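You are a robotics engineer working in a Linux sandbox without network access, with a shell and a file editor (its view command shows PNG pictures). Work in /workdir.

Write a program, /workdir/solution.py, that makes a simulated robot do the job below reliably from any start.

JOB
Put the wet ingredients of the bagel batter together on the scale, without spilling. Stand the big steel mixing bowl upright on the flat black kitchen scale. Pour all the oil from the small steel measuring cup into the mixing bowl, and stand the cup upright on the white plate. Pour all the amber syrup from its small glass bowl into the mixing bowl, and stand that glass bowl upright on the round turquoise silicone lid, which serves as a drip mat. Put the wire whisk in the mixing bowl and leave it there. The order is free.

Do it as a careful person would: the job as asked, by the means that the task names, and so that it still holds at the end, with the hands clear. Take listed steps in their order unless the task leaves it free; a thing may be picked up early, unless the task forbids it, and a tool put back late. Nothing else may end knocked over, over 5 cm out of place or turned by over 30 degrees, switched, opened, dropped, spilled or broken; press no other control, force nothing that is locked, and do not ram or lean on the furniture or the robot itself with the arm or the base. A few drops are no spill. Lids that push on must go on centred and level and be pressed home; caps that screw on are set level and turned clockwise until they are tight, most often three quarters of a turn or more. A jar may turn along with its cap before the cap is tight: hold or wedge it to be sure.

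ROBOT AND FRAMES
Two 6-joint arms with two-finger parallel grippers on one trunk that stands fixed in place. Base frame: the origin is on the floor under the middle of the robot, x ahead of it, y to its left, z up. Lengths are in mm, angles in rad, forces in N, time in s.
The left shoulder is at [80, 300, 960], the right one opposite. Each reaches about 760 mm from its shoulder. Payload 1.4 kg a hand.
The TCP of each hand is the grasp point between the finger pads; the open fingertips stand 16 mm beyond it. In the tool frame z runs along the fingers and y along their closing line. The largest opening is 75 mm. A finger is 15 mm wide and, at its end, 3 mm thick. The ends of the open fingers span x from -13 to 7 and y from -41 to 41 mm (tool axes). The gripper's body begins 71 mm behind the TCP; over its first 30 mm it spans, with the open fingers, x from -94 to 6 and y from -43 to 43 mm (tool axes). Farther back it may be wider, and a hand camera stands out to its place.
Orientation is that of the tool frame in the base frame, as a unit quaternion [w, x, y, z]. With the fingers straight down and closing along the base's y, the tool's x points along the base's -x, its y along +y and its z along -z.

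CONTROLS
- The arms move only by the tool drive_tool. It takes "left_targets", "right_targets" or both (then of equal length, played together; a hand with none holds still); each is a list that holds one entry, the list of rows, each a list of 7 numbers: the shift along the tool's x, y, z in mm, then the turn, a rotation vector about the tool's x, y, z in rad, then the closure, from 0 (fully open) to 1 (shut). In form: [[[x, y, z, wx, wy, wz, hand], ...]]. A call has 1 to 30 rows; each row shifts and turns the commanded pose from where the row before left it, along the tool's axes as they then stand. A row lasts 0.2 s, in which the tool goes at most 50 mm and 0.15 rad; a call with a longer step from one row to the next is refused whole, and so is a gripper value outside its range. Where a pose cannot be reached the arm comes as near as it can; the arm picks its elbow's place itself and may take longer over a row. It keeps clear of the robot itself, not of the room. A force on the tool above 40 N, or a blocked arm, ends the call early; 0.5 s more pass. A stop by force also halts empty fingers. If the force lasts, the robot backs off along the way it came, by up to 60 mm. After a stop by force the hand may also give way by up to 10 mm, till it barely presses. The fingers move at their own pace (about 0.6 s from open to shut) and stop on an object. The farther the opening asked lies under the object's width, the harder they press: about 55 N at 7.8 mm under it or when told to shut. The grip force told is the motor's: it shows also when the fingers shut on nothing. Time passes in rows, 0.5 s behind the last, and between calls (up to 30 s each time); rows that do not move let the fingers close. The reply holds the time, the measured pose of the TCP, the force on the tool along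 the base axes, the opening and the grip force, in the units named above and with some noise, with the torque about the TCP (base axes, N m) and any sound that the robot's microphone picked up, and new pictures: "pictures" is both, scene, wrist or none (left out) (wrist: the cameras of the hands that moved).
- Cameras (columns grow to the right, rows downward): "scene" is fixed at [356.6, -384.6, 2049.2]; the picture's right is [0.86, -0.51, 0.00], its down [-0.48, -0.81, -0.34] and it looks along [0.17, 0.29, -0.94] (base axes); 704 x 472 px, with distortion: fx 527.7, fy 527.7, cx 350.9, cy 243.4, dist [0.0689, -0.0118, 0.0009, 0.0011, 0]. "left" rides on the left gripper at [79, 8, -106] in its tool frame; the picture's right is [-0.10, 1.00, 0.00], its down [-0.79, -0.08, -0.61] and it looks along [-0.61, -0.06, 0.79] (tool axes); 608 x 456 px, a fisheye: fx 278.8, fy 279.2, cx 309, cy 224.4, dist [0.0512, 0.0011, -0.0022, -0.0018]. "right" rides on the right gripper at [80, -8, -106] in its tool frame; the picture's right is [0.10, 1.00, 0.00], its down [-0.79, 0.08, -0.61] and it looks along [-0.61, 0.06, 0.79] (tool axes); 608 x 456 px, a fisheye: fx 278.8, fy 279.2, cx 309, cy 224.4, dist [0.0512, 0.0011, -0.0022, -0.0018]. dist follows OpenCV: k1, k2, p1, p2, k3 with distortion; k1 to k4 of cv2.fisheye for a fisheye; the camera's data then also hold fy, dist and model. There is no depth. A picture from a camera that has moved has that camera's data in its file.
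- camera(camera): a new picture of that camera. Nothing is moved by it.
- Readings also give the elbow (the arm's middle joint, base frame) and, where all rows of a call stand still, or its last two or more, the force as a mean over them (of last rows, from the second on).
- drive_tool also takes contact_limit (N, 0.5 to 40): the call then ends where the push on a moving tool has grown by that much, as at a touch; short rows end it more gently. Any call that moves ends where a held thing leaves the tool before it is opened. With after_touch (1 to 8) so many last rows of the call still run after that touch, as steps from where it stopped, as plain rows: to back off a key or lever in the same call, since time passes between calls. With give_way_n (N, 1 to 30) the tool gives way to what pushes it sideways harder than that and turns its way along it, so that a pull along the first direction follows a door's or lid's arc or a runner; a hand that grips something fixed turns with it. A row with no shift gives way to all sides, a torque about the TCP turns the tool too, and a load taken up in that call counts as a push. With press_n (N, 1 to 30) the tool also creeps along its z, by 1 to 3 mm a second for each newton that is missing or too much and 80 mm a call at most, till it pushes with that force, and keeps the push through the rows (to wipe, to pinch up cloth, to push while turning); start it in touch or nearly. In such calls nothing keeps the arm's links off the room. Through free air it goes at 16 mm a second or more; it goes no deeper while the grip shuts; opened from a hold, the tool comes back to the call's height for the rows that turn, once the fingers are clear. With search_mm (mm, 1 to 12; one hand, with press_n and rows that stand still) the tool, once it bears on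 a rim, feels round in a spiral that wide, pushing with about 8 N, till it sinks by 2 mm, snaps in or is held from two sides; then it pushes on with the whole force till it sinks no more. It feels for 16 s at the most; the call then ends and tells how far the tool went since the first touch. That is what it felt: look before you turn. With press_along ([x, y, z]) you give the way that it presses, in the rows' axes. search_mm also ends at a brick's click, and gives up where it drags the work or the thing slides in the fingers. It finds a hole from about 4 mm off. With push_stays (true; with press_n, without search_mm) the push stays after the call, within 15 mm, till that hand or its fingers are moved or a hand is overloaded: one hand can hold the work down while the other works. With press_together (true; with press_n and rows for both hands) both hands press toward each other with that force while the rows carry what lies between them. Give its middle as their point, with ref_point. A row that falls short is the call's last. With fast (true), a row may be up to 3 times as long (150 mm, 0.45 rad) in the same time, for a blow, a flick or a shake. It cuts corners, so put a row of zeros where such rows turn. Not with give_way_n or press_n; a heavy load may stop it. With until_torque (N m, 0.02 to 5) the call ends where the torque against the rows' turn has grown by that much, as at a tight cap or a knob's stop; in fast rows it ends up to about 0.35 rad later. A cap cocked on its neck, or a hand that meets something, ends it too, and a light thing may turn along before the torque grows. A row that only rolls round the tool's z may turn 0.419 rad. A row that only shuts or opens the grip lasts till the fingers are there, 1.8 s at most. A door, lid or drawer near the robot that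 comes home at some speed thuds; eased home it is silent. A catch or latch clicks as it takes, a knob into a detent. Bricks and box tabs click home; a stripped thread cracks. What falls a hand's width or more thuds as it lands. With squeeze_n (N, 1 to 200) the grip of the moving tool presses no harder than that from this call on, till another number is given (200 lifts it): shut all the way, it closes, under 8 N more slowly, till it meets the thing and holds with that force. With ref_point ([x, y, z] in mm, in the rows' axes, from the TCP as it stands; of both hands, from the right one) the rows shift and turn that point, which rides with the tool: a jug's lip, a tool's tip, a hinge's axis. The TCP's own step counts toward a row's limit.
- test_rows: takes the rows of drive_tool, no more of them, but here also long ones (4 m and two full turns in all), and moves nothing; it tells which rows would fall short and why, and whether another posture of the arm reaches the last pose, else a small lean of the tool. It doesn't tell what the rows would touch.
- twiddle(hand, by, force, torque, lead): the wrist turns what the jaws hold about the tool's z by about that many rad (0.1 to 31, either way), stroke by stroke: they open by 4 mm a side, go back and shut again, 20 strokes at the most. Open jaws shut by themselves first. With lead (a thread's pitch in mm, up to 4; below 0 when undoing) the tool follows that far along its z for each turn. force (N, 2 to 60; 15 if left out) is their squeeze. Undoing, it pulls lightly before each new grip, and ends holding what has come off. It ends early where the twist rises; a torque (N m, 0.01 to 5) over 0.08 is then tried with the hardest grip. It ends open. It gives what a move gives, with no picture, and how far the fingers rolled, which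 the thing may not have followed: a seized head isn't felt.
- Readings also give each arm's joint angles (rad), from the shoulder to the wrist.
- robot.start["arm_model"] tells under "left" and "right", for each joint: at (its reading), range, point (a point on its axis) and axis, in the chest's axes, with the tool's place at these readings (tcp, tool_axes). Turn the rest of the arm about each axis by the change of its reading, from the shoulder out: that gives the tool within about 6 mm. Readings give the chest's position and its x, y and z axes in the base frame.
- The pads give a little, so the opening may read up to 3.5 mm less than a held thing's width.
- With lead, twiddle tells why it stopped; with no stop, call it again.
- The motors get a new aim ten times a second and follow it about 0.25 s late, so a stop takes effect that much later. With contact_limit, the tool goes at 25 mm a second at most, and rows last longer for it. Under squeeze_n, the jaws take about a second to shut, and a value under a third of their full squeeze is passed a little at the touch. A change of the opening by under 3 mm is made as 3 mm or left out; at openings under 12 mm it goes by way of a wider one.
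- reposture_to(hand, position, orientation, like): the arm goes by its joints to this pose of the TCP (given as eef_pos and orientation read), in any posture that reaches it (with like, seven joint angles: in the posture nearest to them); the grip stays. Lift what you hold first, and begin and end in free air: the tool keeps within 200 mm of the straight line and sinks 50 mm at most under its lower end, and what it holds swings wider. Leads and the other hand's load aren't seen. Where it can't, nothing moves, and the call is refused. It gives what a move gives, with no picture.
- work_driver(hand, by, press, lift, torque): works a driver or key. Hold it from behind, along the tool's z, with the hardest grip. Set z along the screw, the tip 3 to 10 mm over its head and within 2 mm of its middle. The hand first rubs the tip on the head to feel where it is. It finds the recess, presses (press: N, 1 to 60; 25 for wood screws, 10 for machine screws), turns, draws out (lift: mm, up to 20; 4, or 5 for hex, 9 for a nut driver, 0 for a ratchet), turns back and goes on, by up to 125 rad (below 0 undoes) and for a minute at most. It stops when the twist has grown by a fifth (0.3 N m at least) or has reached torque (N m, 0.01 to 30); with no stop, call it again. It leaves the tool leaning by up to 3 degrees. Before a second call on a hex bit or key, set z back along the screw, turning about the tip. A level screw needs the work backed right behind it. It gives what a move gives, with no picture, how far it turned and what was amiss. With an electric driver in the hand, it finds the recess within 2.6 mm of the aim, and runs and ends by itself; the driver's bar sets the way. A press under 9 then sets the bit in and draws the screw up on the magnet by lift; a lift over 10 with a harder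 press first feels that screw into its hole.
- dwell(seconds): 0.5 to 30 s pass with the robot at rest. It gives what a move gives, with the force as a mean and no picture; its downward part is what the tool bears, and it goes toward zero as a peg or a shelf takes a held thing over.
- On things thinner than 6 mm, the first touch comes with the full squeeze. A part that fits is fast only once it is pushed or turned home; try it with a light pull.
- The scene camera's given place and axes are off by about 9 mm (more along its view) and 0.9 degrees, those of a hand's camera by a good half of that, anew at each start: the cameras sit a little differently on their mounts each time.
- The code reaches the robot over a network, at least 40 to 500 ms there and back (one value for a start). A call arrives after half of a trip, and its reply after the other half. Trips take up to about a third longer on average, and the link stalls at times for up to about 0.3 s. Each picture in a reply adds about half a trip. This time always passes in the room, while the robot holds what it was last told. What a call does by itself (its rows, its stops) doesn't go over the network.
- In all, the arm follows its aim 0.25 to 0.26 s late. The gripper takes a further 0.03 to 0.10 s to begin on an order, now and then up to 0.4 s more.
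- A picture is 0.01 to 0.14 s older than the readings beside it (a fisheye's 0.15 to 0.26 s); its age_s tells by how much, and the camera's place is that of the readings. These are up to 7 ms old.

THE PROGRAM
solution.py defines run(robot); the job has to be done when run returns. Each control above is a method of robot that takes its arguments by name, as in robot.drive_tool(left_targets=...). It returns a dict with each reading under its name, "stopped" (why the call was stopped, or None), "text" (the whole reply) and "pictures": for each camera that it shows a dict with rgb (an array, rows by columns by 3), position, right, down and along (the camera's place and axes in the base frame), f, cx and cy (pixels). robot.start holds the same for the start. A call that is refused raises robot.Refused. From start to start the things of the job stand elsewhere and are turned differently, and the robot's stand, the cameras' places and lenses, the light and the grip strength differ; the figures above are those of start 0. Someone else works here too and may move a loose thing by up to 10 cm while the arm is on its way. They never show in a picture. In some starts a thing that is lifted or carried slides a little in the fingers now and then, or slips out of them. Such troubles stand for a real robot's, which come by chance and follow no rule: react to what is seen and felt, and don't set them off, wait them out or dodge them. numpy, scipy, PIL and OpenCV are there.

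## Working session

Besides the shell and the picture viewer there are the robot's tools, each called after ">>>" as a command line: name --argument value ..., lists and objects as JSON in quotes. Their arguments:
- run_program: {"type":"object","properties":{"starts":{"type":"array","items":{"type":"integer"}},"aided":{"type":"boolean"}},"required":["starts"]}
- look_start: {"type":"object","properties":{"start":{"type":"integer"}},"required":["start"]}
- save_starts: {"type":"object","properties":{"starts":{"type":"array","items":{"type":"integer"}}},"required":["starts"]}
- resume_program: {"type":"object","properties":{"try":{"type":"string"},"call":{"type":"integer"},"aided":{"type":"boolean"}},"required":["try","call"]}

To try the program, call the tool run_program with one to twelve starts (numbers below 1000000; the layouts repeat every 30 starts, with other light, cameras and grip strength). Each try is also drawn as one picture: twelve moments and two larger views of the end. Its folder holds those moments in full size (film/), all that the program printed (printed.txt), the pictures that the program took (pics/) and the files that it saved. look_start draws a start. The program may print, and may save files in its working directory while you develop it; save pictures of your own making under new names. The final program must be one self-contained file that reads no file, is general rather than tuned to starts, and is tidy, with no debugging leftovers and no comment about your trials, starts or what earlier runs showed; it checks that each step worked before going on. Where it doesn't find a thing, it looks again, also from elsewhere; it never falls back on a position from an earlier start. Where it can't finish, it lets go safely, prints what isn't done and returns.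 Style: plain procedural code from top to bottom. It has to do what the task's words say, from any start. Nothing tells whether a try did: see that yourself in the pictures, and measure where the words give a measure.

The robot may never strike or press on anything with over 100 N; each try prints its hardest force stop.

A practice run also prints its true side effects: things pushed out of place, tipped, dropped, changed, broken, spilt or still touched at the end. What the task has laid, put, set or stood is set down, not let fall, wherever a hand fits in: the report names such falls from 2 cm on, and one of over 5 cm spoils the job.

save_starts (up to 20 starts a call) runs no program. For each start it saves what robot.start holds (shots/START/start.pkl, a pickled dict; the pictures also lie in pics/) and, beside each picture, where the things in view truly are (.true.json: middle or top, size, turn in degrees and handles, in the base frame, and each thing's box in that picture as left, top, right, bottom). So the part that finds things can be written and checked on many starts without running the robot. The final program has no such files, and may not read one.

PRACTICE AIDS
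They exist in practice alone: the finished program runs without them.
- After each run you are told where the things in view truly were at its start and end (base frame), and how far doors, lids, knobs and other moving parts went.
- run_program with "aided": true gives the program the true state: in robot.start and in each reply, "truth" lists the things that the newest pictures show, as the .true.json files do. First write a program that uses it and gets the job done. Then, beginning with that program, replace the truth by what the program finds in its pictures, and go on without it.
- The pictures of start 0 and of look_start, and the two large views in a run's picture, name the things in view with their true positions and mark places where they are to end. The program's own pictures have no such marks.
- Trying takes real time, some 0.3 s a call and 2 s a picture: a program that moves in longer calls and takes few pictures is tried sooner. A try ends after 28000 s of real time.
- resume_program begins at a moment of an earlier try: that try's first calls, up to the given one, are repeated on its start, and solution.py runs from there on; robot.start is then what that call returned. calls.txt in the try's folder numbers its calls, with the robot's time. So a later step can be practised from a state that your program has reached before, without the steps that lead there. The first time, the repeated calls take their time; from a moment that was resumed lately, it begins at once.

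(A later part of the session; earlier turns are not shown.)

```bash
cd /workdir && cat src/d_cam.py src/e_scene.py
```

```text
# ---------------------------------------------------------------- pictures and outlines
# A view is a picture's dict with "axes" (right, down and along as columns) and "lab" added.

RIM = {"bowl": (124.8, 124.0, 4.2, 1.2), "cup": (37.2, 50.6, 1.8, 1.4), "glass": (40.0, 48.0, 2.0, 2.0),
       "lid": (53.0, 16.0, 4.0, 4.0), "plate": (97.0, 18.0, 2.5, 2.0)}  # radius, height, half width, half depth
FLANK = {"bowl": np.array([[76, 19], [100, 45], [114, 75], [120.5, 110]]),
         "cup": np.array([[35.0, 4], [36.2, 46]]),
         "glass": np.array([[23, 2], [31, 10], [36, 19], [39, 29], [40.5, 43]])}
ARC = 6  # points in a piece of outline


def view_of(picture):
    axes = np.array([picture["right"], picture["down"], picture["along"]], float).T
    lab = cv2.cvtColor(cv2.GaussianBlur(np.asarray(picture["rgb"], np.float32) / 255, (0, 0), 0.6), cv2.COLOR_RGB2Lab)
    shown = np.pad(np.ones(np.subtract(lab.shape[:2], 6), np.float32), 3)
    return dict(picture, position=np.array(picture["position"], float), axes=turn(turn_of(axes)), lab=lab, shown=shown)


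def scene_view(bot):
    """A new picture of the scene camera, with the arms marked as not shown."""
    view = view_of(bot["robot"].camera(camera="scene")["pictures"]["scene"])
    view["position"] += bot["scene shift"]
    for arm in bot["arms"]:
        fingers = placed(finger_balls(grip_width(bot, arm)), *hand_pose(bot, arm))
        for middles, radii in (arm_balls(arm, joints(bot, arm)), fingers):
            sizes = (radii + 14) * view["f"] / norm(middles - view["position"])
            for spot, size in zip(pixels(view, middles), sizes):
                cv2.circle(view["shown"], (int(spot[0]), int(spot[1])), int(size), 0, -1)
    return view


def hand_view(bot, arm):
    """A new picture of a hand's camera at rest, placed where that camera truly is."""
    set_opening(bot, arm, arm["opening"], 1, pictures="wrist")
    view, tool = view_of(bot["readings"]["pictures"][arm["name"]]), hand_pose(bot, arm)
    at, axes = hold_of(arm_chain(arm, joints(bot, arm))[5:], (view["position"], view["axes"]))
    view["position"], view["axes"] = thing_pose((at + arm["mount"], axes), tool)
    hide_fingers(view, tool, grip_width(bot, arm))
    return view


def hide_fingers(view, tool, width):
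    finger = np.array([[4, 0, 16], [4, 4, 16], [5, 6, 4], [9, 13, -28], [9, 22, -45], [-40, 0, -36], [-80, 0, -60.0]])
    body = grid([-90, 6], [-45, 45], [-100, -50]).T
    for corners in ((finger + [0, width / 2, 0]) * [1, -1, 1], finger + [0, width / 2, 0], body):
        cv2.fillConvexPoly(view["shown"], cv2.convexHull(np.int32(pixels(view, tool[0] + corners @ tool[1].T))), 0)


def pixels(view, points):
    """Where points of the base frame show in the picture."""
    x, y, z = np.moveaxis((points - view["position"]) @ view["axes"], -1, 0)
    k = view["dist"]
    if view["model"] == "fisheye":
        radial = np.hypot(x, y) + 1e-9
        angle = np.arctan2(radial, z)
        scale = angle * np.polyval([*k[3::-1], 1], angle**2) / radial
        u, v = x * scale, y * scale
    else:
        x, y = x / z, y / z
        square = x * x + y * y
        scale = np.polyval([k[4], k[1], k[0], 1], np.minimum(square, 2)) + 2 * (k[2] * y + k[3] * x)
        u, v = x * scale + k[3] * square, y * scale + k[2] * square
    return np.stack([view["cx"] + view["f"] * u, view["cy"] + view["fy"] * v], -1)


def read_at(image, spots):
    """The image's values at pixel places; zero outside of it."""
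    flat = np.nan_to_num(spots.reshape(-1, 2), nan=-9).astype(np.float32)
    padded = np.pad(flat, ((0, -len(flat) % 512), (0, 0))).reshape(-1, 512, 2)
    values = cv2.remap(image, padded, None, cv2.INTER_LINEAR)
    return values.reshape((-1,) + image.shape[2:])[:len(flat)].reshape(spots.shape[:-1] + image.shape[2:])


def straight_arcs(corners, pieces):
    """Arcs along the line between two corners (... x 2 x 3)."""
    share = np.linspace(0, 1, pieces * ARC).reshape(pieces, ARC, 1)
    return corners[..., None, :1, :] * (1 - share) + corners[..., None, 1:, :] * share


def outline(name, eye):
    """Arcs of a thing's outline in its own frame, for each eye (eyes x arcs x points x 3); NaN where hidden."""
    if name == "scale":
        sides = np.array([[[-98, 84, 16], [98, 84, 16]], [[109, -73, 16], [109, 73, 16.0]]])
        return straight_arcs(np.vstack([sides, sides * [-1, -1, 1]]), 3).reshape(1, -1, ARC, 3)
    radius, height, width, depth = RIM[name]
    facing, eyes = heading_of(eye)[:, None, None], eye[:, None, None]
    outward = level(facing + np.linspace(0, 2 * np.pi, 12 * ARC, endpoint=False).reshape(12, ARC))
    rim = radius * outward + height * UP
    aside = unit(np.cross(np.cross(UP, outward), rim - eyes))
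    reach = aside * [width, width, depth]
    aside = reach * [width, width, depth] / norm(reach)[..., None] + aside * short_of(norm(reach), norm(rim - eyes) / 480)[..., None]
    if name not in FLANK or eye[0, 2] > 600:
        return np.concatenate([rim - aside] + [rim + aside] * (name in FLANK), 1)

    def past_rim(points):
        """How far from the middle the lines of sight cross the rim's plane."""
        share = (height - points[..., 2:]) / np.maximum(eyes[..., 2:] - points[..., 2:], 1)
        return norm((points + share * (eyes - points)) * FLAT)[..., None]

    z = np.linspace(FLANK[name][0, 1], FLANK[name][-1, 1], 3 * ARC)
    r = np.interp(z, FLANK[name][:, 1], FLANK[name][:, 0])
    graze = (r - np.gradient(r, z) * (z - eye[:, 2:])) / norm(eye[:, :2])[:, None]
    graze = np.arccos(np.where(np.abs(graze) < 1, graze, np.nan))
    flanks = np.concatenate([r[:, None] * level(facing[:, 0] + side * graze) + z[:, None] * UP for side in (1, -1)], 1)
    flanks = flanks.reshape(-1, 6, ARC, 3)
    arcs = [rim - aside, rim + aside, np.where(past_rim(flanks) > radius, flanks, np.nan)]
    if name == "bowl":
        floor = 54.5 * outward + 9 * UP
        arcs.append(np.where(past_rim(floor) < radius - width, floor, np.nan))
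    return np.concatenate(arcs, 1)


def slopes_of(view, blur):
    """How steeply the colour changes to the right and downward, with slow changes of the light taken out."""
    band = cv2.GaussianBlur(view["lab"], (0, 0), blur) - 0.6 * cv2.GaussianBlur(view["lab"], (0, 0), 2 * blur + 1.5)
    band *= np.float32([1.3, 1.95, 1.95]) * np.float32(blur + 1)
    return [cv2.Sobel(band, cv2.CV_32F, *order, scale=1 / 8) for order in ((1, 0), (0, 1))]


def in_picture(view, spots):
    return (read_at(view["shown"], spots) > 0.99).all(-1)


def edge_strength(view, slopes, arcs):
    """How clearly and evenly the picture changes across each arc, from 0 to 1."""
    spots = pixels(view, arcs)
    tangent = unit(np.gradient(spots, axis=-2)).astype(np.float32)
    across, down = (read_at(slope, spots) for slope in slopes)
    over = across * tangent[..., 1:] - down * tangent[..., :1]
    along = across * tangent[..., :1] + down * tangent[..., 1:]
    signal = norm(over.mean(-2))
    noise = np.sqrt((over.var(-2) + (along**2).mean(-2)).sum(-1))
    return np.where(in_picture(view, spots), signal / (signal + noise + 3), 0.2)


def fit_pose(view, name, guess, spread, pivot=None):
    """The pose that fits a thing's outline best near a guess, and how well it does (0 to 1).

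    The spread tells how far it may be shifted along the guess's axes (mm), and turned about
    these axes through the pivot (degrees).
    """
    spread, pivot = np.array(spread, float) * [1, 1, 1, DEG, DEG, DEG], guess[0] if pivot is None else pivot

    def pose(x):
        swing = turn(x[..., 3:] * spread[3:] @ guess[1].T)
        return pivot + apply(swing, guess[0] - pivot) + x[..., :3] * spread[:3] @ guess[1].T, swing @ guess[1]

    def arcs(x):
        at, axes = pose(x)
        return outline(name, apply(inverse(axes), view["position"] - at)) @ inverse(axes)[:, None] + at[:, None, None]

    free, best = (spread > 0) * 1.0, np.zeros(6)
    for blur, count, share in ((2.5, 500, 1.0) if view["model"] == "fisheye" else (1.0, 100, 1.0), (0.7, 200, 0.3)):
        slopes = slopes_of(view, blur)
        best = search(lambda x: 0.006 * (x**2).sum(-1) - edge_strength(view, slopes, arcs(x)).mean(-1),
                      best, share * free, 12, count)[0]
    shown = in_picture(view, pixels(view, arcs(best[None])))
    return pose(best), edge_strength(view, slopes, arcs(best[None]))[shown].sum() / max(shown.sum(), 0.4 * shown.size)


def fit_handle(view, guess, leeway):
    """The whisk's pose, most likely within the leeway of a guess, and how well it fits: its handle shows streaks, stone does not."""
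    cells = np.stack(np.meshgrid(np.arange(-190, 190, 1.5), np.arange(-130, 130, 1.5), [0.0], indexing="ij"), -1)[:, :, 0]
    best = guess, 0
    for yaw in np.arange(-24, 25, 2) * DEG:
        axes = about(2, yaw) @ guess[1]
        points = guess[0] + guess[1] @ WHISK_HANDLE + cells @ axes.T
        spots = pixels(view, points + 5 * UP)
        free = cv2.erode(np.float32(read_at(view["shown"], spots) > 0.99), np.ones((7, 5)))
        light = np.log(read_at(view["lab"], spots)[..., 0] + 10)
        along, across = (cv2.blur(np.abs(cv2.Sobel(light, -1, *order)), (3, 5)) for order in ((0, 1), (1, 0)))
        streak = free * (across - along) / (across + along + 0.1)
        strip = cv2.blur(streak, (7, 73))
        beside = np.maximum(np.roll(strip, 13, 1), np.roll(strip, -13, 1)).clip(0)
        behind = np.roll(cv2.blur(streak, (11, 13)), 47, 0)
        score = cv2.blur(streak, (11, 73)) - 0.5 * beside - 0.2 * behind - 0.15 * (norm(cells) > 1.5 * leeway)
        score *= points[..., 0] > COUNTER_EDGE + 15
        if score.max() > best[1]:
            best = (points.reshape(-1, 3)[score.argmax()] - axes @ WHISK_HANDLE, axes), score.max()
    return best


def calibrate_mount(bot, arm):
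    """Find from the open fingers in its picture how far a hand's camera sits off its given place."""
    back = np.linspace(1, 44, 3 * ARC).reshape(3, ARC)
    outer = np.stack([4 + 0.1 * back, np.interp(back, [0, 12, 44], [3.95, 5.1, 11.2]), 16 - back], -1)
    inner = np.stack([0.5 - 0.75 * back, 0 * back - 0.7, 16 - back], -1)
    best = 0
    for posture in (PARKED, PARKED - [0, 0, 0, 0.5, 0, 0], PARKED + [0.7, 0, 0, 0, 0, 0]):
        follow(bot, arm, posture)
        view, (position, axes) = hand_view(bot, arm), hand_pose(bot, arm)
        view["shown"][3:-3, 3:-3] = 1
        finger = np.vstack([outer, inner]) + [0, grip_width(bot, arm) / 2, 0]
        edges, slopes = np.vstack([finger, finger * [1, -1, 1]]), slopes_of(view, 1.0)
        shift, cost = search(lambda x: -edge_strength(view, slopes, position + (edges + x[:, None, None]) @ axes.T).mean(-1),
                             np.zeros(3), np.full(3, 6), 12, 400)
        if -cost > best:
            best, arm["mount"] = -cost, arm["mount"] - shift
        if best > 0.65:
            break
    follow(bot, arm, PARKED)


# ---------------------------------------------------------------- finding things from above

CELL = 3.0
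MAP = np.stack(np.meshgrid(np.arange(300, 930, CELL), np.arange(-850, 850, CELL), [0.0], indexing="ij"), -1)[:, :, 0]
PATTERN = {  # cue, its height, the band that shows it, the band around it that does not
    "bowl": ("steel", 122, (92, 116), (122, 140)), "scale": ("dark", 16, (-90, -5), (5, 18)),
    "plate": ("white", 16, (0, 92), (106, 118)), "lid": ("teal", 18, (0, 50), (62, 72)),
    "glass": ("amber", 17, (0, 27), (38, 50)), "cup": ("olive", 18, (0, 24), (45, 56)),
}
LEAST_MATCH = {"bowl": 0.45, "scale": 0.45, "plate": 0.45, "lid": 0.7, "glass": 0.5, "cup": 0.6, "whisk": 0.65}
CLEAR_OUTLINE = 0.33


def ramp(value, low, high):
    return np.clip((value - low) / (high - low), 0, 1)


def cues_of(view):
    """Images of how well each pixel matches a kind of surface, judged against the counter."""
    stone = pixels(view, MAP[40:180:2, 160:400:2] + COUNTER * UP)
    stone = stone[read_at(view["shown"], stone) > 0.99]
    base = np.median(read_at(view["lab"], stone), axis=0)
    light = view["lab"][..., 0] / base[0]
    a, b = (view["lab"][..., i] - base[i] * light for i in (1, 2))
    rough = np.sqrt(cv2.GaussianBlur((light - cv2.GaussianBlur(light, (0, 0), 1.5))**2, (0, 0), 1.5))
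    smooth = ramp(rough / np.median(read_at(rough, stone)), 0.7, 0.35)
    dark = ramp(light, 0.85, 0.6)
    cues = {"dark": dark, "steel": np.maximum(dark, smooth) if view["model"] == "fisheye" else dark,
            "white": smooth * ramp(light, 1.0, 1.12), "teal": ramp(-a - 0.3 * b, 4, 11),
            "amber": ramp(b, 32, 48), "olive": ramp(b - 1.5 * a, 5, 13) * ramp(b, 48, 38),
            "grey": ramp(np.hypot(a, b), 16, 10), "light": light}
    return {name: cue.astype(np.float32) for name, cue in cues.items()}


def free_cells(view, things, height):
    """Cells of the map at this height which neither the arms nor the things hide."""
    free = cv2.erode(read_at(view["shown"], pixels(view, MAP + height * UP)), np.ones((3, 3))) > 0.99
    for name, (at, axes) in things.items():
        top = at[2] + HEIGHT[name]
        if top > height and name != "whisk":
            share = (view["position"][2] - top) / (view["position"][2] - height)
            local = (view["position"] * (1 - share) + MAP * share - at) * FLAT @ axes + UP * (HEIGHT[name] - 1)
            free &= norm(local[..., :2]) > RADIUS[name] + 2 if name != "scale" else distance_to(name, local) > 2
    return free


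def best_cell(scores, near, farthest):
    """Middle, index and score of the best cell of a stack of maps, on the counter or near a place."""
    allowed = (MAP[..., 0] > COUNTER_EDGE - 10) & (MAP[..., 0] < farthest)
    if near is not None:
        allowed &= norm((MAP - near) * FLAT) < 220
    scores = np.where(allowed, scores, -1)
    index, row, column = np.unravel_index(scores.argmax(), scores.shape)
    return MAP[row, column], index, scores.max()


def mean_over(image, cells):
    """For each cell of a map, the mean over a pattern of cells around it."""
    return cv2.filter2D(np.float32(image), -1, np.float32(cells / cells.sum()))


def pattern_cells(yaw):
    steps = np.arange(-66, 67) * CELL
    return np.stack(np.meshgrid(steps, steps, indexing="ij"), -1) @ about(2, yaw)[:2, :2]


def find_by_surface(view, cues, name, others, near):
    """A thing's rough pose and how well it matches, by a patch of its colour and size."""
    cue, height, *bands = PATTERN[name]
    floor = COUNTER if near is None else near[2]
    free = free_cells(view, others, floor + height)
    image = free * read_at(cues[cue], pixels(view, MAP + (floor + height) * UP))
    yaws, scores = np.arange(-30, 31, 6) * DEG if name == "scale" else np.zeros(1), []
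    for yaw in yaws:
        out = box_distance(np.abs(pattern_cells(yaw)) - SCALE_HALF) if name == "scale" else norm(pattern_cells(yaw))
        parts = [(out >= low) & (out < high) for low, high in bands]
        inside, around = (mean_over(image, part) / (0.3 + 0.7 * mean_over(free, part)) for part in parts)
        scores.append(inside - around)
    at, index, score = best_cell(np.array(scores), near, BACK_ROW - 10)
    return (at + floor * UP, about(2, yaws[index])), score


def find_whisk(view, cues, others, near):
    """The whisk's handle is a bright, even bar on speckled stone; its wires streak on from one end."""
    light, grey = (read_at(cues[cue], pixels(view, MAP + (COUNTER + 14) * UP)) for cue in ("light", "grey"))
    free = free_cells(view, others, COUNTER + 14)
    bright = grey * ramp(100 * light / (cv2.medianBlur(np.uint8(np.clip(100 * light, 0, 255)), 21) + 1.0), 1.0, 1.2)
    slope = np.stack([cv2.Sobel(light, -1, 0, 1), cv2.Sobel(light, -1, 1, 0)], -1)
    slope /= np.median(norm(slope[40:180][free[40:180]]))
    yaws, scores = np.arange(0, 180, 3) * DEG, []
    for yaw in yaws:
        lengthwise, crosswise = np.moveaxis(np.abs(slope @ about(2, yaw)[:2, :2]), -1, 0)
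        bar = np.where(free, bright + ramp(lengthwise, 0.7, 0.1), 0.8)
        streak = free * grey * (crosswise - lengthwise) / (crosswise + lengthwise + 0.5)
        along, across = np.moveaxis(pattern_cells(yaw), -1, 0)
        middle, short = np.abs(across) < 4.5, np.abs(along) < 56
        left, right = (mean_over(bar, short & (np.abs(across - aside) < 6)) for aside in (19, -19))
        ends = mean_over(bar, middle & (np.abs(np.abs(along) - 69) < 7))
        handle = 0.5 * mean_over(bar, middle & short) - 0.4 * np.maximum(left, right) - 0.1 * ends
        for way in (1, -1):
            wires = mean_over(streak, np.abs(across) < np.interp(way * along, [64, 170, 198], [6, 28, 20], 0, 0))
            scores.append(handle + 2 * np.minimum(wires, 0.17))
    at, index, score = best_cell(np.array(scores), near, 720)
    yaw = yaws[index // 2] + np.pi * (index % 2)
    return (at + 78 * level(yaw) + (COUNTER + WHISK_HEIGHT) * UP, about(2, yaw) @ about(1, -WHISK_SLOPE)), score


def find_by_rim(view, name, things):
    """An emptied vessel shows no colour, so its rim is sought; away from its last place it has to be clearer."""
    last, axes = things[name]
    cells = MAP[(norm((MAP - last) * FLAT) < 130) & (MAP[..., 0] < max(BACK_ROW - 20, last[0] + 10))]
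    at = standing(things, name, (cells, axes))[0]
    rim = at[:, None, None] + outline(name, view["position"] - last[None])
    clarity = edge_strength(view, slopes_of(view, 1.0), rim).mean(-1) - 0.08 * ramp(norm(at - last), 12, 40)
    return (at[clarity.argmax()], axes), clarity.max()


def find_bar(view, hub, edge, shifts):
    """The heading in which a bar with this edge stands out from a hub, and how clearly it shows."""
    yaws, shifts = grid(np.arange(0, 360, 2) * DEG, shifts)
    arcs = straight_arcs(np.array([edge, np.multiply(edge, [1, -1, 1])]), 3).reshape(-1, ARC, 3)
    arcs = (arcs + shifts[:, None, None, None] * [0, 1, 0]) @ inverse(about(2, yaws))[:, None]
    strength = edge_strength(view, slopes_of(view, 0.7), hub + arcs).mean(-1)
    return yaws[strength.argmax()], strength.max()


def leaning_whisk(bowl, heading, roll=0.0):
    """The whisk's pose with its wires on the mixing bowl's floor and its handle on the rim."""
    axes = about(2, heading) @ about(1, WHISK_LEAN) @ about(0, roll)
    return bowl + 32 * level(heading) + 32 * UP - axes @ WHISK_BALLOON, axes


def find(bot, view, cues, name):
    """A thing's pose in a view from above, or None if it does not show."""
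    things = bot["things"]
    held = {arm["holds"]: thing_pose(arm["hold"], hand_pose(bot, arm)) for arm in bot["arms"] if arm["holds"]}
    others, near = without({**things, **held}, name), things[name][0] if name in things else None
    if name == "whisk":
        if near is not None and near[2] > COUNTER + 40 and "bowl" in things:
            heading, clarity = find_bar(view, things["bowl"][0], [[72, 9, 108], [158, 9, 163]], np.arange(-18, 19, 6))
            if clarity > CLEAR_OUTLINE:
                return leaning_whisk(things["bowl"][0], heading + np.pi)
        pose, match = find_whisk(view, cues, others, near)
        return pose if match > LEAST_MATCH[name] else None
    pose, match = find_by_surface(view, cues, name, others, near)
    if match > LEAST_MATCH[name]:
        bot["emptied"].discard(name)
    elif name in bot["emptied"] and name in things:
        pose, clarity = find_by_rim(view, name, things)
        if clarity < CLEAR_OUTLINE:
            return None
    else:
        return None
    at, axes = fit_pose(view, name, standing(things, name, pose), (6, 6, 0, 0, 0, 3 * (name == "scale")))[0]
    return at, about(2, find_bar(view, at, [[50, 8, 50], [118, 9, 50]], [0])[0]) if name == "cup" else axes
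```

```bash
cd /workdir && cat src/f_plan.py src/g_job.py
```

```text
# ---------------------------------------------------------------- planning grips, rests and pours

WALL = {"bowl": (123.0, 25 * DEG, 18), "cup": (36.5, 2 * DEG, 13), "glass": (39.5, 7 * DEG, 13)}  # radius, flare, depth
OPENING = {"bowl": 62.0, "cup": 46.0, "glass": 48.0, "whisk": 56.0}
BEARABLE_LEAN = {"bowl": 2 * DEG, "cup": 5 * DEG, "glass": 8 * DEG}
POUR_TILTS = (38, 58, 78, 98, 118, 18)  # degrees, in the order of their planning
RISES = (0, 35, 75)


def pinch(name, thing, side, x):
    """Tool poses that pinch a vessel's wall, the holds that come of it, and how awkward they are.

    The fingers run along the wall, one way or the other by `side`. x holds the heading from the
    pinch to the vessel's middle, the fingers' dip, and their lean, twist and shift against the wall.
    """
    radius, flare, depth = WALL[name]
    heading, dip, lean, twist, shift = np.moveaxis(x[..., :5], -1, 0)
    inward, cos, sin = level(heading), np.cos(dip)[..., None], np.sin(dip)[..., None]
    down, along = inward * np.sin(flare) - UP * np.cos(flare), side * np.cross(inward, UP)
    ahead, under = cos * along + sin * down, cos * down - sin * along
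    axes = np.stack([under, np.cross(ahead, under), ahead], -1)
    pivot = thing[0] + UP * HEIGHT[name] - radius * inward + depth / 3 * down
    lever = depth * (2 / 3 * down + 0.45 * along * cos / np.maximum(sin, 0.3)) - 16 * ahead
    swing = about(2, twist) @ turn(side * along * lean[..., None])
    pose = pivot + apply(swing, lever + 30 * shift[..., None] * axes[..., 1]), swing @ axes
    awkward = (lean**2 + twist**2) / BEARABLE_LEAN[name]**2 + (dip / DEG - 33)**2 / 36 + 36 * shift**2
    return pose, hold_of((pivot + lever, axes), thing), awkward


def handle_grip(name, thing, side, x):
    """As pinch, for the whisk's handle; x holds the fingers' slant along it and their roll about it."""
    slant, roll = x[..., 0], x[..., 1]
    axes = thing[1] @ about(0, roll) @ about(1, slant) @ np.diag([-side, side, -1.0])
    pose = thing[0] + thing[1] @ WHISK_GRIP - 6 * axes[..., 2], axes
    return pose, hold_of(pose, thing), (slant / DEG / 12)**2 + (roll / DEG / 5)**2


def grip_of(name, thing, side, x):
    return (handle_grip if name == "whisk" else pinch)(name, thing, side, x)


def sinking_cost(arm, things, name, pose, front=None):
    """What speaks against tool poses that are reached from above; the light mixing bowl gets a wide berth."""
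    q, cost = strain(arm, pose, things, front, 24, RISES)
    if name == "bowl":
        return cost
    balls = arm_balls(arm, np.stack([raised(arm, q, rise) for rise in RISES]))
    return cost + 4 * short_of(gap(*balls, {"bowl": things["bowl"]}, False).min(0), 16)


def grip_cost(arm, things, name, pose):
    """What speaks against these tool poses for a grip; the fingers need play on their way down."""
    fingers, radii = placed(finger_balls(OPENING[name]), *pose)
    room = gap(fingers, radii, without(things, name), counter=name != "whisk")
    cost = sinking_cost(arm, things, name, pose) + 4 * short_of(room, 5) + 0.5 * short_of(room, 15)
    if name == "whisk":
        return cost
    play = gap(fingers + np.arange(0, 36, 7)[:, None, None, None] * UP, radii, {name: things[name]}, False).min(0)
    return cost + 4 * short_of(play, 7) + 0.7 * short_of(play, 12)


def rest_of(name, things, y):
    """Poses of a thing in its place and their awkwardness; y holds its heading, then its shift and tilt, or the whisk's roll."""
    if name == "whisk":
        return leaning_whisk(things["bowl"][0], y[..., 0], y[..., 1]), 0
    shift, tilt = (np.concatenate([part, 0 * part[..., :1]], -1) for part in (60 * y[..., 1:3], 0.3 * y[..., 3:5]))
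    rest = seat_of(things, name) + shift, turn(tilt) @ about(2, y[..., 0])
    return rest, (norm(shift) / 4)**2 + (norm(tilt) / DEG / 2)**2


def rest_cost(arm, things, name, hold, y):
    rest, awkward = rest_of(name, things, y)
    cost = sinking_cost(arm, without(things, name), name, holding_pose(hold, *rest), finger_balls(OPENING[name]))
    room = gap(*placed(shell_balls(name), *rest), without(things, name, TARGET[name]), False)
    return cost + awkward + 4 * short_of(room, 6) + 0.3 * short_of(room, 30)


def plan_grip(things, name, arm, side, guess=None):
    """The parameters and the cost of the best grip from which the thing can also be put in its place."""
    def cost(x):
        pose, hold, awkward = grip_of(name, things[name], side, x)
        stray = 0 if guess is None else 60 * ((x - guess)[:, :5]**2).sum(-1)
        return awkward + stray + grip_cost(arm, things, name, pose) + rest_cost(arm, things, name, hold, x[:, 5:])

    if guess is not None:
        return search(cost, guess, np.full(10, 0.06))
    facing = heading_of(things[name][0] - arm["base"]) + side * np.pi / 2
    first, second = ([0], [0]) if name == "whisk" else (facing + np.array([-0.8, -0.4, 0, 0.4]) * side, [0.55])
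    starts = grid(first, second, [0], [0], [0], np.arange(0, 6.2, 0.3), [0], [0], [0], [0]).T
    return search(cost, starts, np.full(10, 0.2), 18, 300)


def choose_grip(arms, things, name):
    """Cost, arm, side and parameters of the best grip. A vessel has to pour from it, best of all inward."""
    options = []
    for arm, side in itertools.product(arms, (1, -1)):
        if max(norm(things[place][0] - arm["base"]) for place in (name, TARGET[name])) < 900:
            x, cost = plan_grip(things, name, arm, side)
            cost += norm(things[name][0] - arm["base"]) / 100 + 5 * (name in DRAIN_TIME and side != arm["side"])
            options.append((cost, arm, side, x))
    for cost, arm, side, x in sorted(options, key=lambda option: option[0]):
        holding = dict(arm, holds=name, hold=grip_of(name, things[name], side, x)[1])
        if cost < 250 and (name not in DRAIN_TIME or plan_pour(without(things, name), holding) is not None):
            return cost, arm, side, x
    return np.inf, None, None, None


def plan_rest(things, arm, guess=None):
    """Parameters and joint angles that put the held thing in its place."""
    name, hold = arm["holds"], arm["hold"]
    starts = grid(np.arange(0, 6.2, 0.15), [0], [0], [0], [0]).T if guess is None else guess
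    y = search(lambda y: rest_cost(arm, things, name, hold, y) + (0 if guess is None else 60 * ((y - guess)**2).sum(-1)),
               starts, np.full(5, 0.15 if guess is None else 0.05))[0]
    return y, solve_arm(arm, *holding_pose(hold, *rest_of(name, things, y)[0]))[0]


def plan_aloft(things, arm, pose, height):
    """Joint angles that hold a thing upright so high above a pose, or nearer by if that is too far."""
    def lifted(y):
        goal = pose[0] + height * UP + y[..., 1:] * [100, 100, height], about(2, y[..., 0]) @ pose[1]
        q, cost = strain(arm, holding_pose(arm["hold"], *goal), things, finger_balls(12))
        return q, cost + 4 * short_of(gap(*placed(shell_balls(arm["holds"]), *goal), things, False), min(height, 15))

    y = search(lambda y: lifted(y)[1] + 15 * (y**2).sum(-1) + 100 * short_of(y[:, 3], 0), np.zeros(4), np.full(4, 0.4))[0]
    return lifted(y)[0]


def plan_look(things, arm, name, spot, distance, steepness, near):
    """Joint angles near the given ones from which the hand's camera has a free view of a thing at a spot."""
    front, banking = front_balls(arm), tool_pose(arm, near)[1][2, 1]
    aside = -0.25 * np.sign(arm["hold"][0][1]) if arm["holds"] else 0
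    shares, in_the_way = np.linspace(0.1, 0.8, 12), without(things, name, "scale", "whisk")

    def cost(q):
        position, axes = tool_pose(arm, q)
        eye = position + axes @ [80, 0, -106]
        sight = spot - eye
        x, y, z = apply(inverse(axes), unit(sight)).T
        aim = (np.arctan2(-x, z) / DEG - 19)**2 / 9 + ((y - aside) / 0.15)**2 + ((axes[:, 2, 1] - banking) / 0.08)**2
        slant = short_of(np.arcsin(-unit(sight)[:, 2]) / DEG, steepness)**2 / 4
        blocked = short_of(gap(eye[:, None] + shares[:, None] * sight[:, None], 12 + 40 * shares, in_the_way, False), 0)
        return (4 * strain(arm, (position, axes), things, front, 40)[1] + aim + slant + 2 * blocked
                + ((norm(sight) - distance) / 20)**2 + (norm((q - near) * LEVERS) / 80)**2)

    return search(cost, near, np.full(6, 0.3), 16, 240)[0]


def plan_pour(things, arm):
    """Joint angles that tip the held vessel ever farther, with its lip over the mixing bowl; None if there are none."""
    name, hold, bowl, front = arm["holds"], arm["hold"], things["bowl"][0], front_balls(arm)
    away = heading_of(hold[1].T @ hold[0])

    def tipped(tilt, plan):
        """A plan holds the lip's place on the rim, the heading of the pour and the lip's position."""
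        axes = about(2, plan[..., 1]) @ about(1, tilt * DEG) @ about(2, -plan[..., 0])
        lip = RADIUS[name] * level(plan[..., 0]) + HEIGHT[name] * UP
        return strain(arm, holding_pose(hold, plan[..., 2:] - apply(axes, lip), axes), things, front, 30)

    def cost(plan):
        off = norm((plan[:, 2:] + 12 * level(plan[:, 1]) - bowl) * FLAT)
        change = (((plan - before) / [0.1, 0.1, 12, 12, 12])**2).sum(-1)
        return (4 * tipped(tilt, plan)[1] + 40 * short_of(1.0, np.abs(plan[:, 0] - away))
                + (off / (12 if tilt > 30 else 25))**2 + 0.15 * plan[:, 4] + (1 if plans else 0.1) * change)

    plans = {}
    for tilt in POUR_TILTS:
        facing = heading_of(bowl - arm["base"]) + away - heading_of(hold[1][2])
        before = plans[min(plans, key=lambda other: abs(other - tilt))] if plans else np.r_[away, facing, bowl + 180 * UP]
        plans[tilt] = search(cost, before, [0.3, 0.3, 30, 30, 20], 16, 240)[0]
    stops = np.array([tipped(tilt, plans[tilt])[0] for tilt in sorted(plans)])
    over_bowl = all(norm((plan[2:] - bowl) * FLAT) < (80 if tilt > 30 else 130) for tilt, plan in plans.items())
    return stops if over_bowl and room_around(arm, stops, things, front).min() > 4 else None


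# ---------------------------------------------------------------- keeping track of the things

FAR_OUTLINE = {"bowl": 0.36, "cup": 0.37, "glass": 0.42, "lid": 0.46, "plate": 0.46}
NEAR_OUTLINE = {"cup": 0.33, "glass": 0.3, "lid": 0.42, "plate": 0.38}
FAINT_OUTLINE = 0.3  # enough for a vessel that the scene camera shows in the same place
LEAST_WIDTH = 1.5
GRIP_WIDTHS = {"bowl": (LEAST_WIDTH, 11), "cup": (LEAST_WIDTH, 15), "glass": (LEAST_WIDTH, 15), "whisk": (16, 26)}


def look(bot, view, *names):
    """Renew the places of those things that show in a view; returns the names of those that do not."""
    cues, hidden = cues_of(view), []
    for name in names:
        pose = find(bot, view, cues, name)
        if pose is None:
            hidden.append(name)
        else:
            bot["things"][name] = pose
    return hidden


def look_from_hands(bot, name):
    """Look for a thing from above with the hands' cameras, first where it was seen last."""
    things = bot["things"]
    last = [things[name][0]] if name in things else []
    for spot in last + list(grid([470, 700], [-360, -120, 120, 360], [COUNTER]).T):
        arm = min(bot["arms"], key=lambda arm: norm(spot - arm["base"]))
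        near = np.r_[arm["side"] * heading_of(spot - arm["base"]), 0.4, 1.5, 1.1, PARKED[4:]]
        travel(bot, arm, plan_look(things, arm, name, spot, 400, 58, near))
        hidden = look(bot, hand_view(bot, arm), name)
        park(bot, arm)
        if not hidden:
            return True
    return False


def survey(bot):
    """With both arms parked, find all things anew, but for a target that is covered by what stands on it."""
    covered = [TARGET[name] for name, pose in bot["things"].items() if name in PROFILE and on_target(pose)]
    for name in look(bot, scene_view(bot), *without(LEAST_MATCH, *covered)):
        if name not in bot["lost"] and not look_from_hands(bot, name):
            bot["lost"].add(name)
        if name in bot["lost"]:
            bot["things"].pop(name, None)


def check_place(bot, name):
    """Make sure from above that a thing has not been moved; tells whether it shows at all."""
    before = bot["things"][name]
    hidden = look(bot, scene_view(bot), name)
    if norm((bot["things"][name][0] - before[0]) * FLAT) > 20:
        raise Setback(f"the {name} has been moved")
    bot["things"][name] = before
    return not hidden


def sight(bot, arm, name, spread, least):
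    """Fit a standing thing's outline in the hand's picture, after a check from above.

    Its height and uprightness are known, so they tell how the hand truly lies. What is left over
    corrects the thing's place, and with it all that the scene camera has given.
    """
    seen = check_place(bot, name)
    view, (position, tool), guess = hand_view(bot, arm), hand_pose(bot, arm), bot["things"][name]
    (at, axes), clarity = fit_pose(view, name, guess, spread, position)
    if clarity > (FAINT_OUTLINE if seen and name in PROFILE else least):
        righting = turn(np.cross(axes[:, 2], UP))
        shift = position + righting @ (at - position) - guess[0]
        arm["skew"], arm["sag"] = arm["skew"] @ tool.T @ righting @ tool, arm["sag"] + shift[2]
        bot["scene shift"] = bot["scene shift"] + shift * FLAT
        bot["things"].update({other: (pose[0] + shift * FLAT, pose[1]) for other, pose in bot["things"].items()})
    elif not seen:
        raise Setback(f"the {name} does not show where it was")


def sight_whisk(bot, arm, least, leeway):
    """Correct the whisk's place from the hand's picture."""
    before = bot["things"]["whisk"]
    pose, match = fit_handle(hand_view(bot, arm), before, leeway)
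    if match < least or norm(pose[0] - before[0] + (pose[1] - before[1]) @ WHISK_GRIP) > leeway:
        raise Setback("the whisk does not show where it was")
    bot["things"]["whisk"] = pose


def sight_from_afar(bot, arm, name, q):
    """On the way to these joint angles, stop where the hand's camera shows a thing well, and sight it."""
    things = bot["things"]
    if name == "whisk":
        travel(bot, arm, raised(arm, q, 110))
        sight_whisk(bot, arm, 0.48, 150)
    else:
        top, steepness = things[name][0] + HEIGHT[name] * UP, 54 if name == "bowl" else 33
        travel(bot, arm, plan_look(things, arm, name, top, 150 + 1.3 * RADIUS[name], steepness, raised(arm, q, 90)))
        sight(bot, arm, name, (16, 16, 6, 3, 3, 0), FAR_OUTLINE[name])


def sight_from_near(bot, arm, name):
    """Sight a thing once more from just above it. The mixing bowl is too big for that, and it hides the scale."""
    if name == "whisk":
        sight_whisk(bot, arm, 0.45, 30)
    elif name == "bowl":
        check_place(bot, name)
    elif name != "scale":
        sight(bot, arm, name, (6, 6, 4, 1.5, 1.5, 0), NEAR_OUTLINE[name])


def in_hand(bot, arm):
    return arm["holds"] is not None and grip_width(bot, arm) > LEAST_WIDTH


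def check_hold(bot, arm):
    if not in_hand(bot, arm):
        raise Setback(f"the {arm['holds']} has slipped out of the hand")


def measure_hold(bot, arm):
    """Correct a vessel's hold from a picture, since it may turn or slide between the fingers."""
    name = arm["holds"]
    check_hold(bot, arm)
    if name == "whisk":
        return
    view, spread = (scene_view(bot), (12, 12, 0, 0, 0, 0)) if name == "bowl" else (hand_view(bot, arm), (3, 3, 3, 4, 4, 0))
    tool = hand_pose(bot, arm)
    pose, clarity = fit_pose(view, name, thing_pose(arm["hold"], tool), spread, tool[0])
    if clarity > CLEAR_OUTLINE:
        arm["hold"] = hold_of(tool, pose)


# ---------------------------------------------------------------- taking, pouring and putting


def hover(bot, arm, q, height):
    travel(bot, arm, raised(arm, q, height + 5))
    settle(bot, arm, raised(arm, q, height), 4)


def let_go(bot, arm):
    """Open the fingers, and note where the thing is left."""
    name, pose = arm["holds"], thing_pose(arm["hold"], hand_pose(bot, arm))
    arm["holds"], bot["things"][name] = None, pose if name == "whisk" else standing(bot["things"], name, pose)
    set_opening(bot, arm, OPENING[name], 5)


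def set_down(bot, arm, q):
    """From just above these joint angles, lower the held thing until it bears, and let go."""
    settle(bot, arm, raised(arm, q, 25), 3)
    check_hold(bot, arm)
    lower(bot, arm, tool_pose(arm, q)[0][2] - (30 if arm["holds"] == "bowl" else 12), 6)
    let_go(bot, arm)


def take(bot, name):
    """Grip a thing and lift it; returns the arm that holds it."""
    things = bot["things"]
    arm, side, x = choose_grip(bot["arms"], things, name)[1:]
    if arm is None:
        raise Setback(f"the {name} is out of reach")

    def grip(guess=None):
        x[:] = plan_grip(things, name, arm, side, guess)[0]
        return solve_arm(arm, *grip_of(name, things[name], side, x)[0])[0]

    set_opening(bot, arm, OPENING[name], 1)
    sight_from_afar(bot, arm, name, grip(x.copy()))
    hover(bot, arm, grip(), 50)
    sight_from_near(bot, arm, name)
    settle(bot, arm, raised(arm, grip(x.copy()), 40))
    lower(bot, arm, grip_of(name, things[name], side, x)[0][0][2] - 25 * (name == "whisk"))
    if name == "whisk":
        sight_whisk(bot, arm, 0.33, 20)
    pose, hold, _ = grip_of(name, things[name], side, x)
    missed = hand_pose(bot, arm)[0] - pose[0]
    if missed[2] > (25 if name == "whisk" else 9):
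        raise Setback(f"the fingers did not get down around the {name}")
    arm["holds"], arm["hold"] = name, (hold[0] - pose[1].T @ missed * [1, 0, name != "whisk"], hold[1])
    arm["taken from"] = things.pop(name)
    set_opening(bot, arm, 0, 5)
    if not GRIP_WIDTHS[name][0] < grip_width(bot, arm) < GRIP_WIDTHS[name][1]:
        let_go(bot, arm)
        raise Setback(f"the fingers missed the {name}")
    lift = np.array([raised(arm, arm["aim"], 25), plan_aloft(things, arm, arm["taken from"], 65)])
    follow(bot, arm, raised(arm, lift, LOAD_SAG[name]), 0.35)
    return arm


def pour(bot, arm):
    """Tip the held vessel over the mixing bowl, let it drain and right it again."""
    name = arm["holds"]
    measure_hold(bot, arm)
    look(bot, scene_view(bot), "bowl")
    stops = plan_pour(bot["things"], arm)
    if stops is None:
        raise Setback(f"there is no safe way to pour from the {name}")
    travel(bot, arm, stops[0])
    settle(bot, arm, stops[0], 6)
    check_place(bot, "bowl")
    check_hold(bot, arm)
    stops += arm["aim"] - stops[0]
    try:
        follow(bot, arm, stops[1:], 0.25)
        bot["readings"] = bot["robot"].dwell(seconds=DRAIN_TIME[name])
        bot["emptied"].add(name)
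    finally:
        follow(bot, arm, stops[norm((stops - arm["aim"]) * LEVERS).argmin()::-1], 0.5)


def put(bot, arm):
    """Set the held thing down in its place."""
    things, name, target = bot["things"], arm["holds"], TARGET[arm["holds"]]
    check_hold(bot, arm)
    if not on_target(arm["taken from"]):
        look(bot, scene_view(bot), target)
    if name in DRAIN_TIME:
        sight_from_afar(bot, arm, target, plan_rest(things, arm)[1])
    measure_hold(bot, arm)
    plan, rest = plan_rest(things, arm)
    hover(bot, arm, rest, 35)
    sight_from_near(bot, arm, target)
    measure_hold(bot, arm)
    set_down(bot, arm, plan_rest(things, arm, plan)[1])


def deliver(bot, arm):
    """Empty the held thing if it is to pour, and put it in its place; both are tried up to three times."""
    for _ in range(3):
        try:
            if arm["holds"] in DRAIN_TIME and arm["holds"] not in bot["emptied"]:
                pour(bot, arm)
            put(bot, arm)
        except Setback as trouble:
            print("Setback:", trouble)
        if not in_hand(bot, arm):
            return


def clear_hands(bot):
    """Set back what could not be delivered, draw the fingers off and park the arms."""
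    for arm in bot["arms"]:
        if in_hand(bot, arm):
            back = plan_aloft(bot["things"], arm, arm["taken from"], 0)
            hover(bot, arm, back, 35)
            set_down(bot, arm, back)
        if arm["holds"]:
            let_go(bot, arm)
        if norm(arm["aim"] - PARKED) > 0.01:
            follow(bot, arm, raised(arm, arm["aim"], 75), 0.4)
            park(bot, arm)


# ---------------------------------------------------------------- the job

STEPS = {"bowl": "stand the mixing bowl on the scale", "glass": "pour the syrup and stand its bowl on the lid",
         "cup": "pour the oil and stand its cup on the plate", "whisk": "put the whisk in the mixing bowl"}


def new_bot(robot):
    bot = {"robot": robot, "readings": robot.start, "arms": [], "things": {}, "scene shift": np.zeros(3),
           "emptied": set(), "lost": set()}
    for name, side in (("left", -1), ("right", 1)):
        arm = {"name": name, "side": side, "base": BASES[name], "skew": np.eye(3), "sag": USUAL_SAG,
               "mount": np.zeros(3), "opening": FULL_OPENING, "holds": None}
        bot["arms"].append(dict(arm, aim=joints(bot, arm)))
    return bot


def get_ready(bot, arm):
    """Draw an arm back from the counter, then up and out of the scene camera's view."""
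    follow(bot, arm, [arm["aim"] + [0, -0.25, 0.25, 0, 0, 0], np.r_[arm["aim"][0], PARKED[1:]], PARKED])
    calibrate_mount(bot, arm)
    anchor(bot, arm, PARKED)


def open_steps(bot):
    return [name for name in STEPS if not in_place(bot["things"], name) or name in DRAIN_TIME.keys() - bot["emptied"]]


def run(robot):
    bot, tries = new_bot(robot), dict.fromkeys(STEPS, 0)
    for arm in bot["arms"]:
        try:
            get_ready(bot, arm)
        except (Setback, robot.Refused) as trouble:
            print("Setback:", trouble)
    for _ in range(24):
        try:
            clear_hands(bot)
            survey(bot)
            names = [name for name in open_steps(bot) if tries[name] < 5 and {"bowl", name, TARGET[name]} <= set(bot["things"])]
            if not names:
                break
            tries[names[0]] += 1
            deliver(bot, take(bot, names[0]))
        except (Setback, robot.Refused) as trouble:
            print("Setback:", trouble)
    for name in open_steps(bot):
        print("Not done:", STEPS[name])
    if not open_steps(bot):
        print("All four steps are done.")
```

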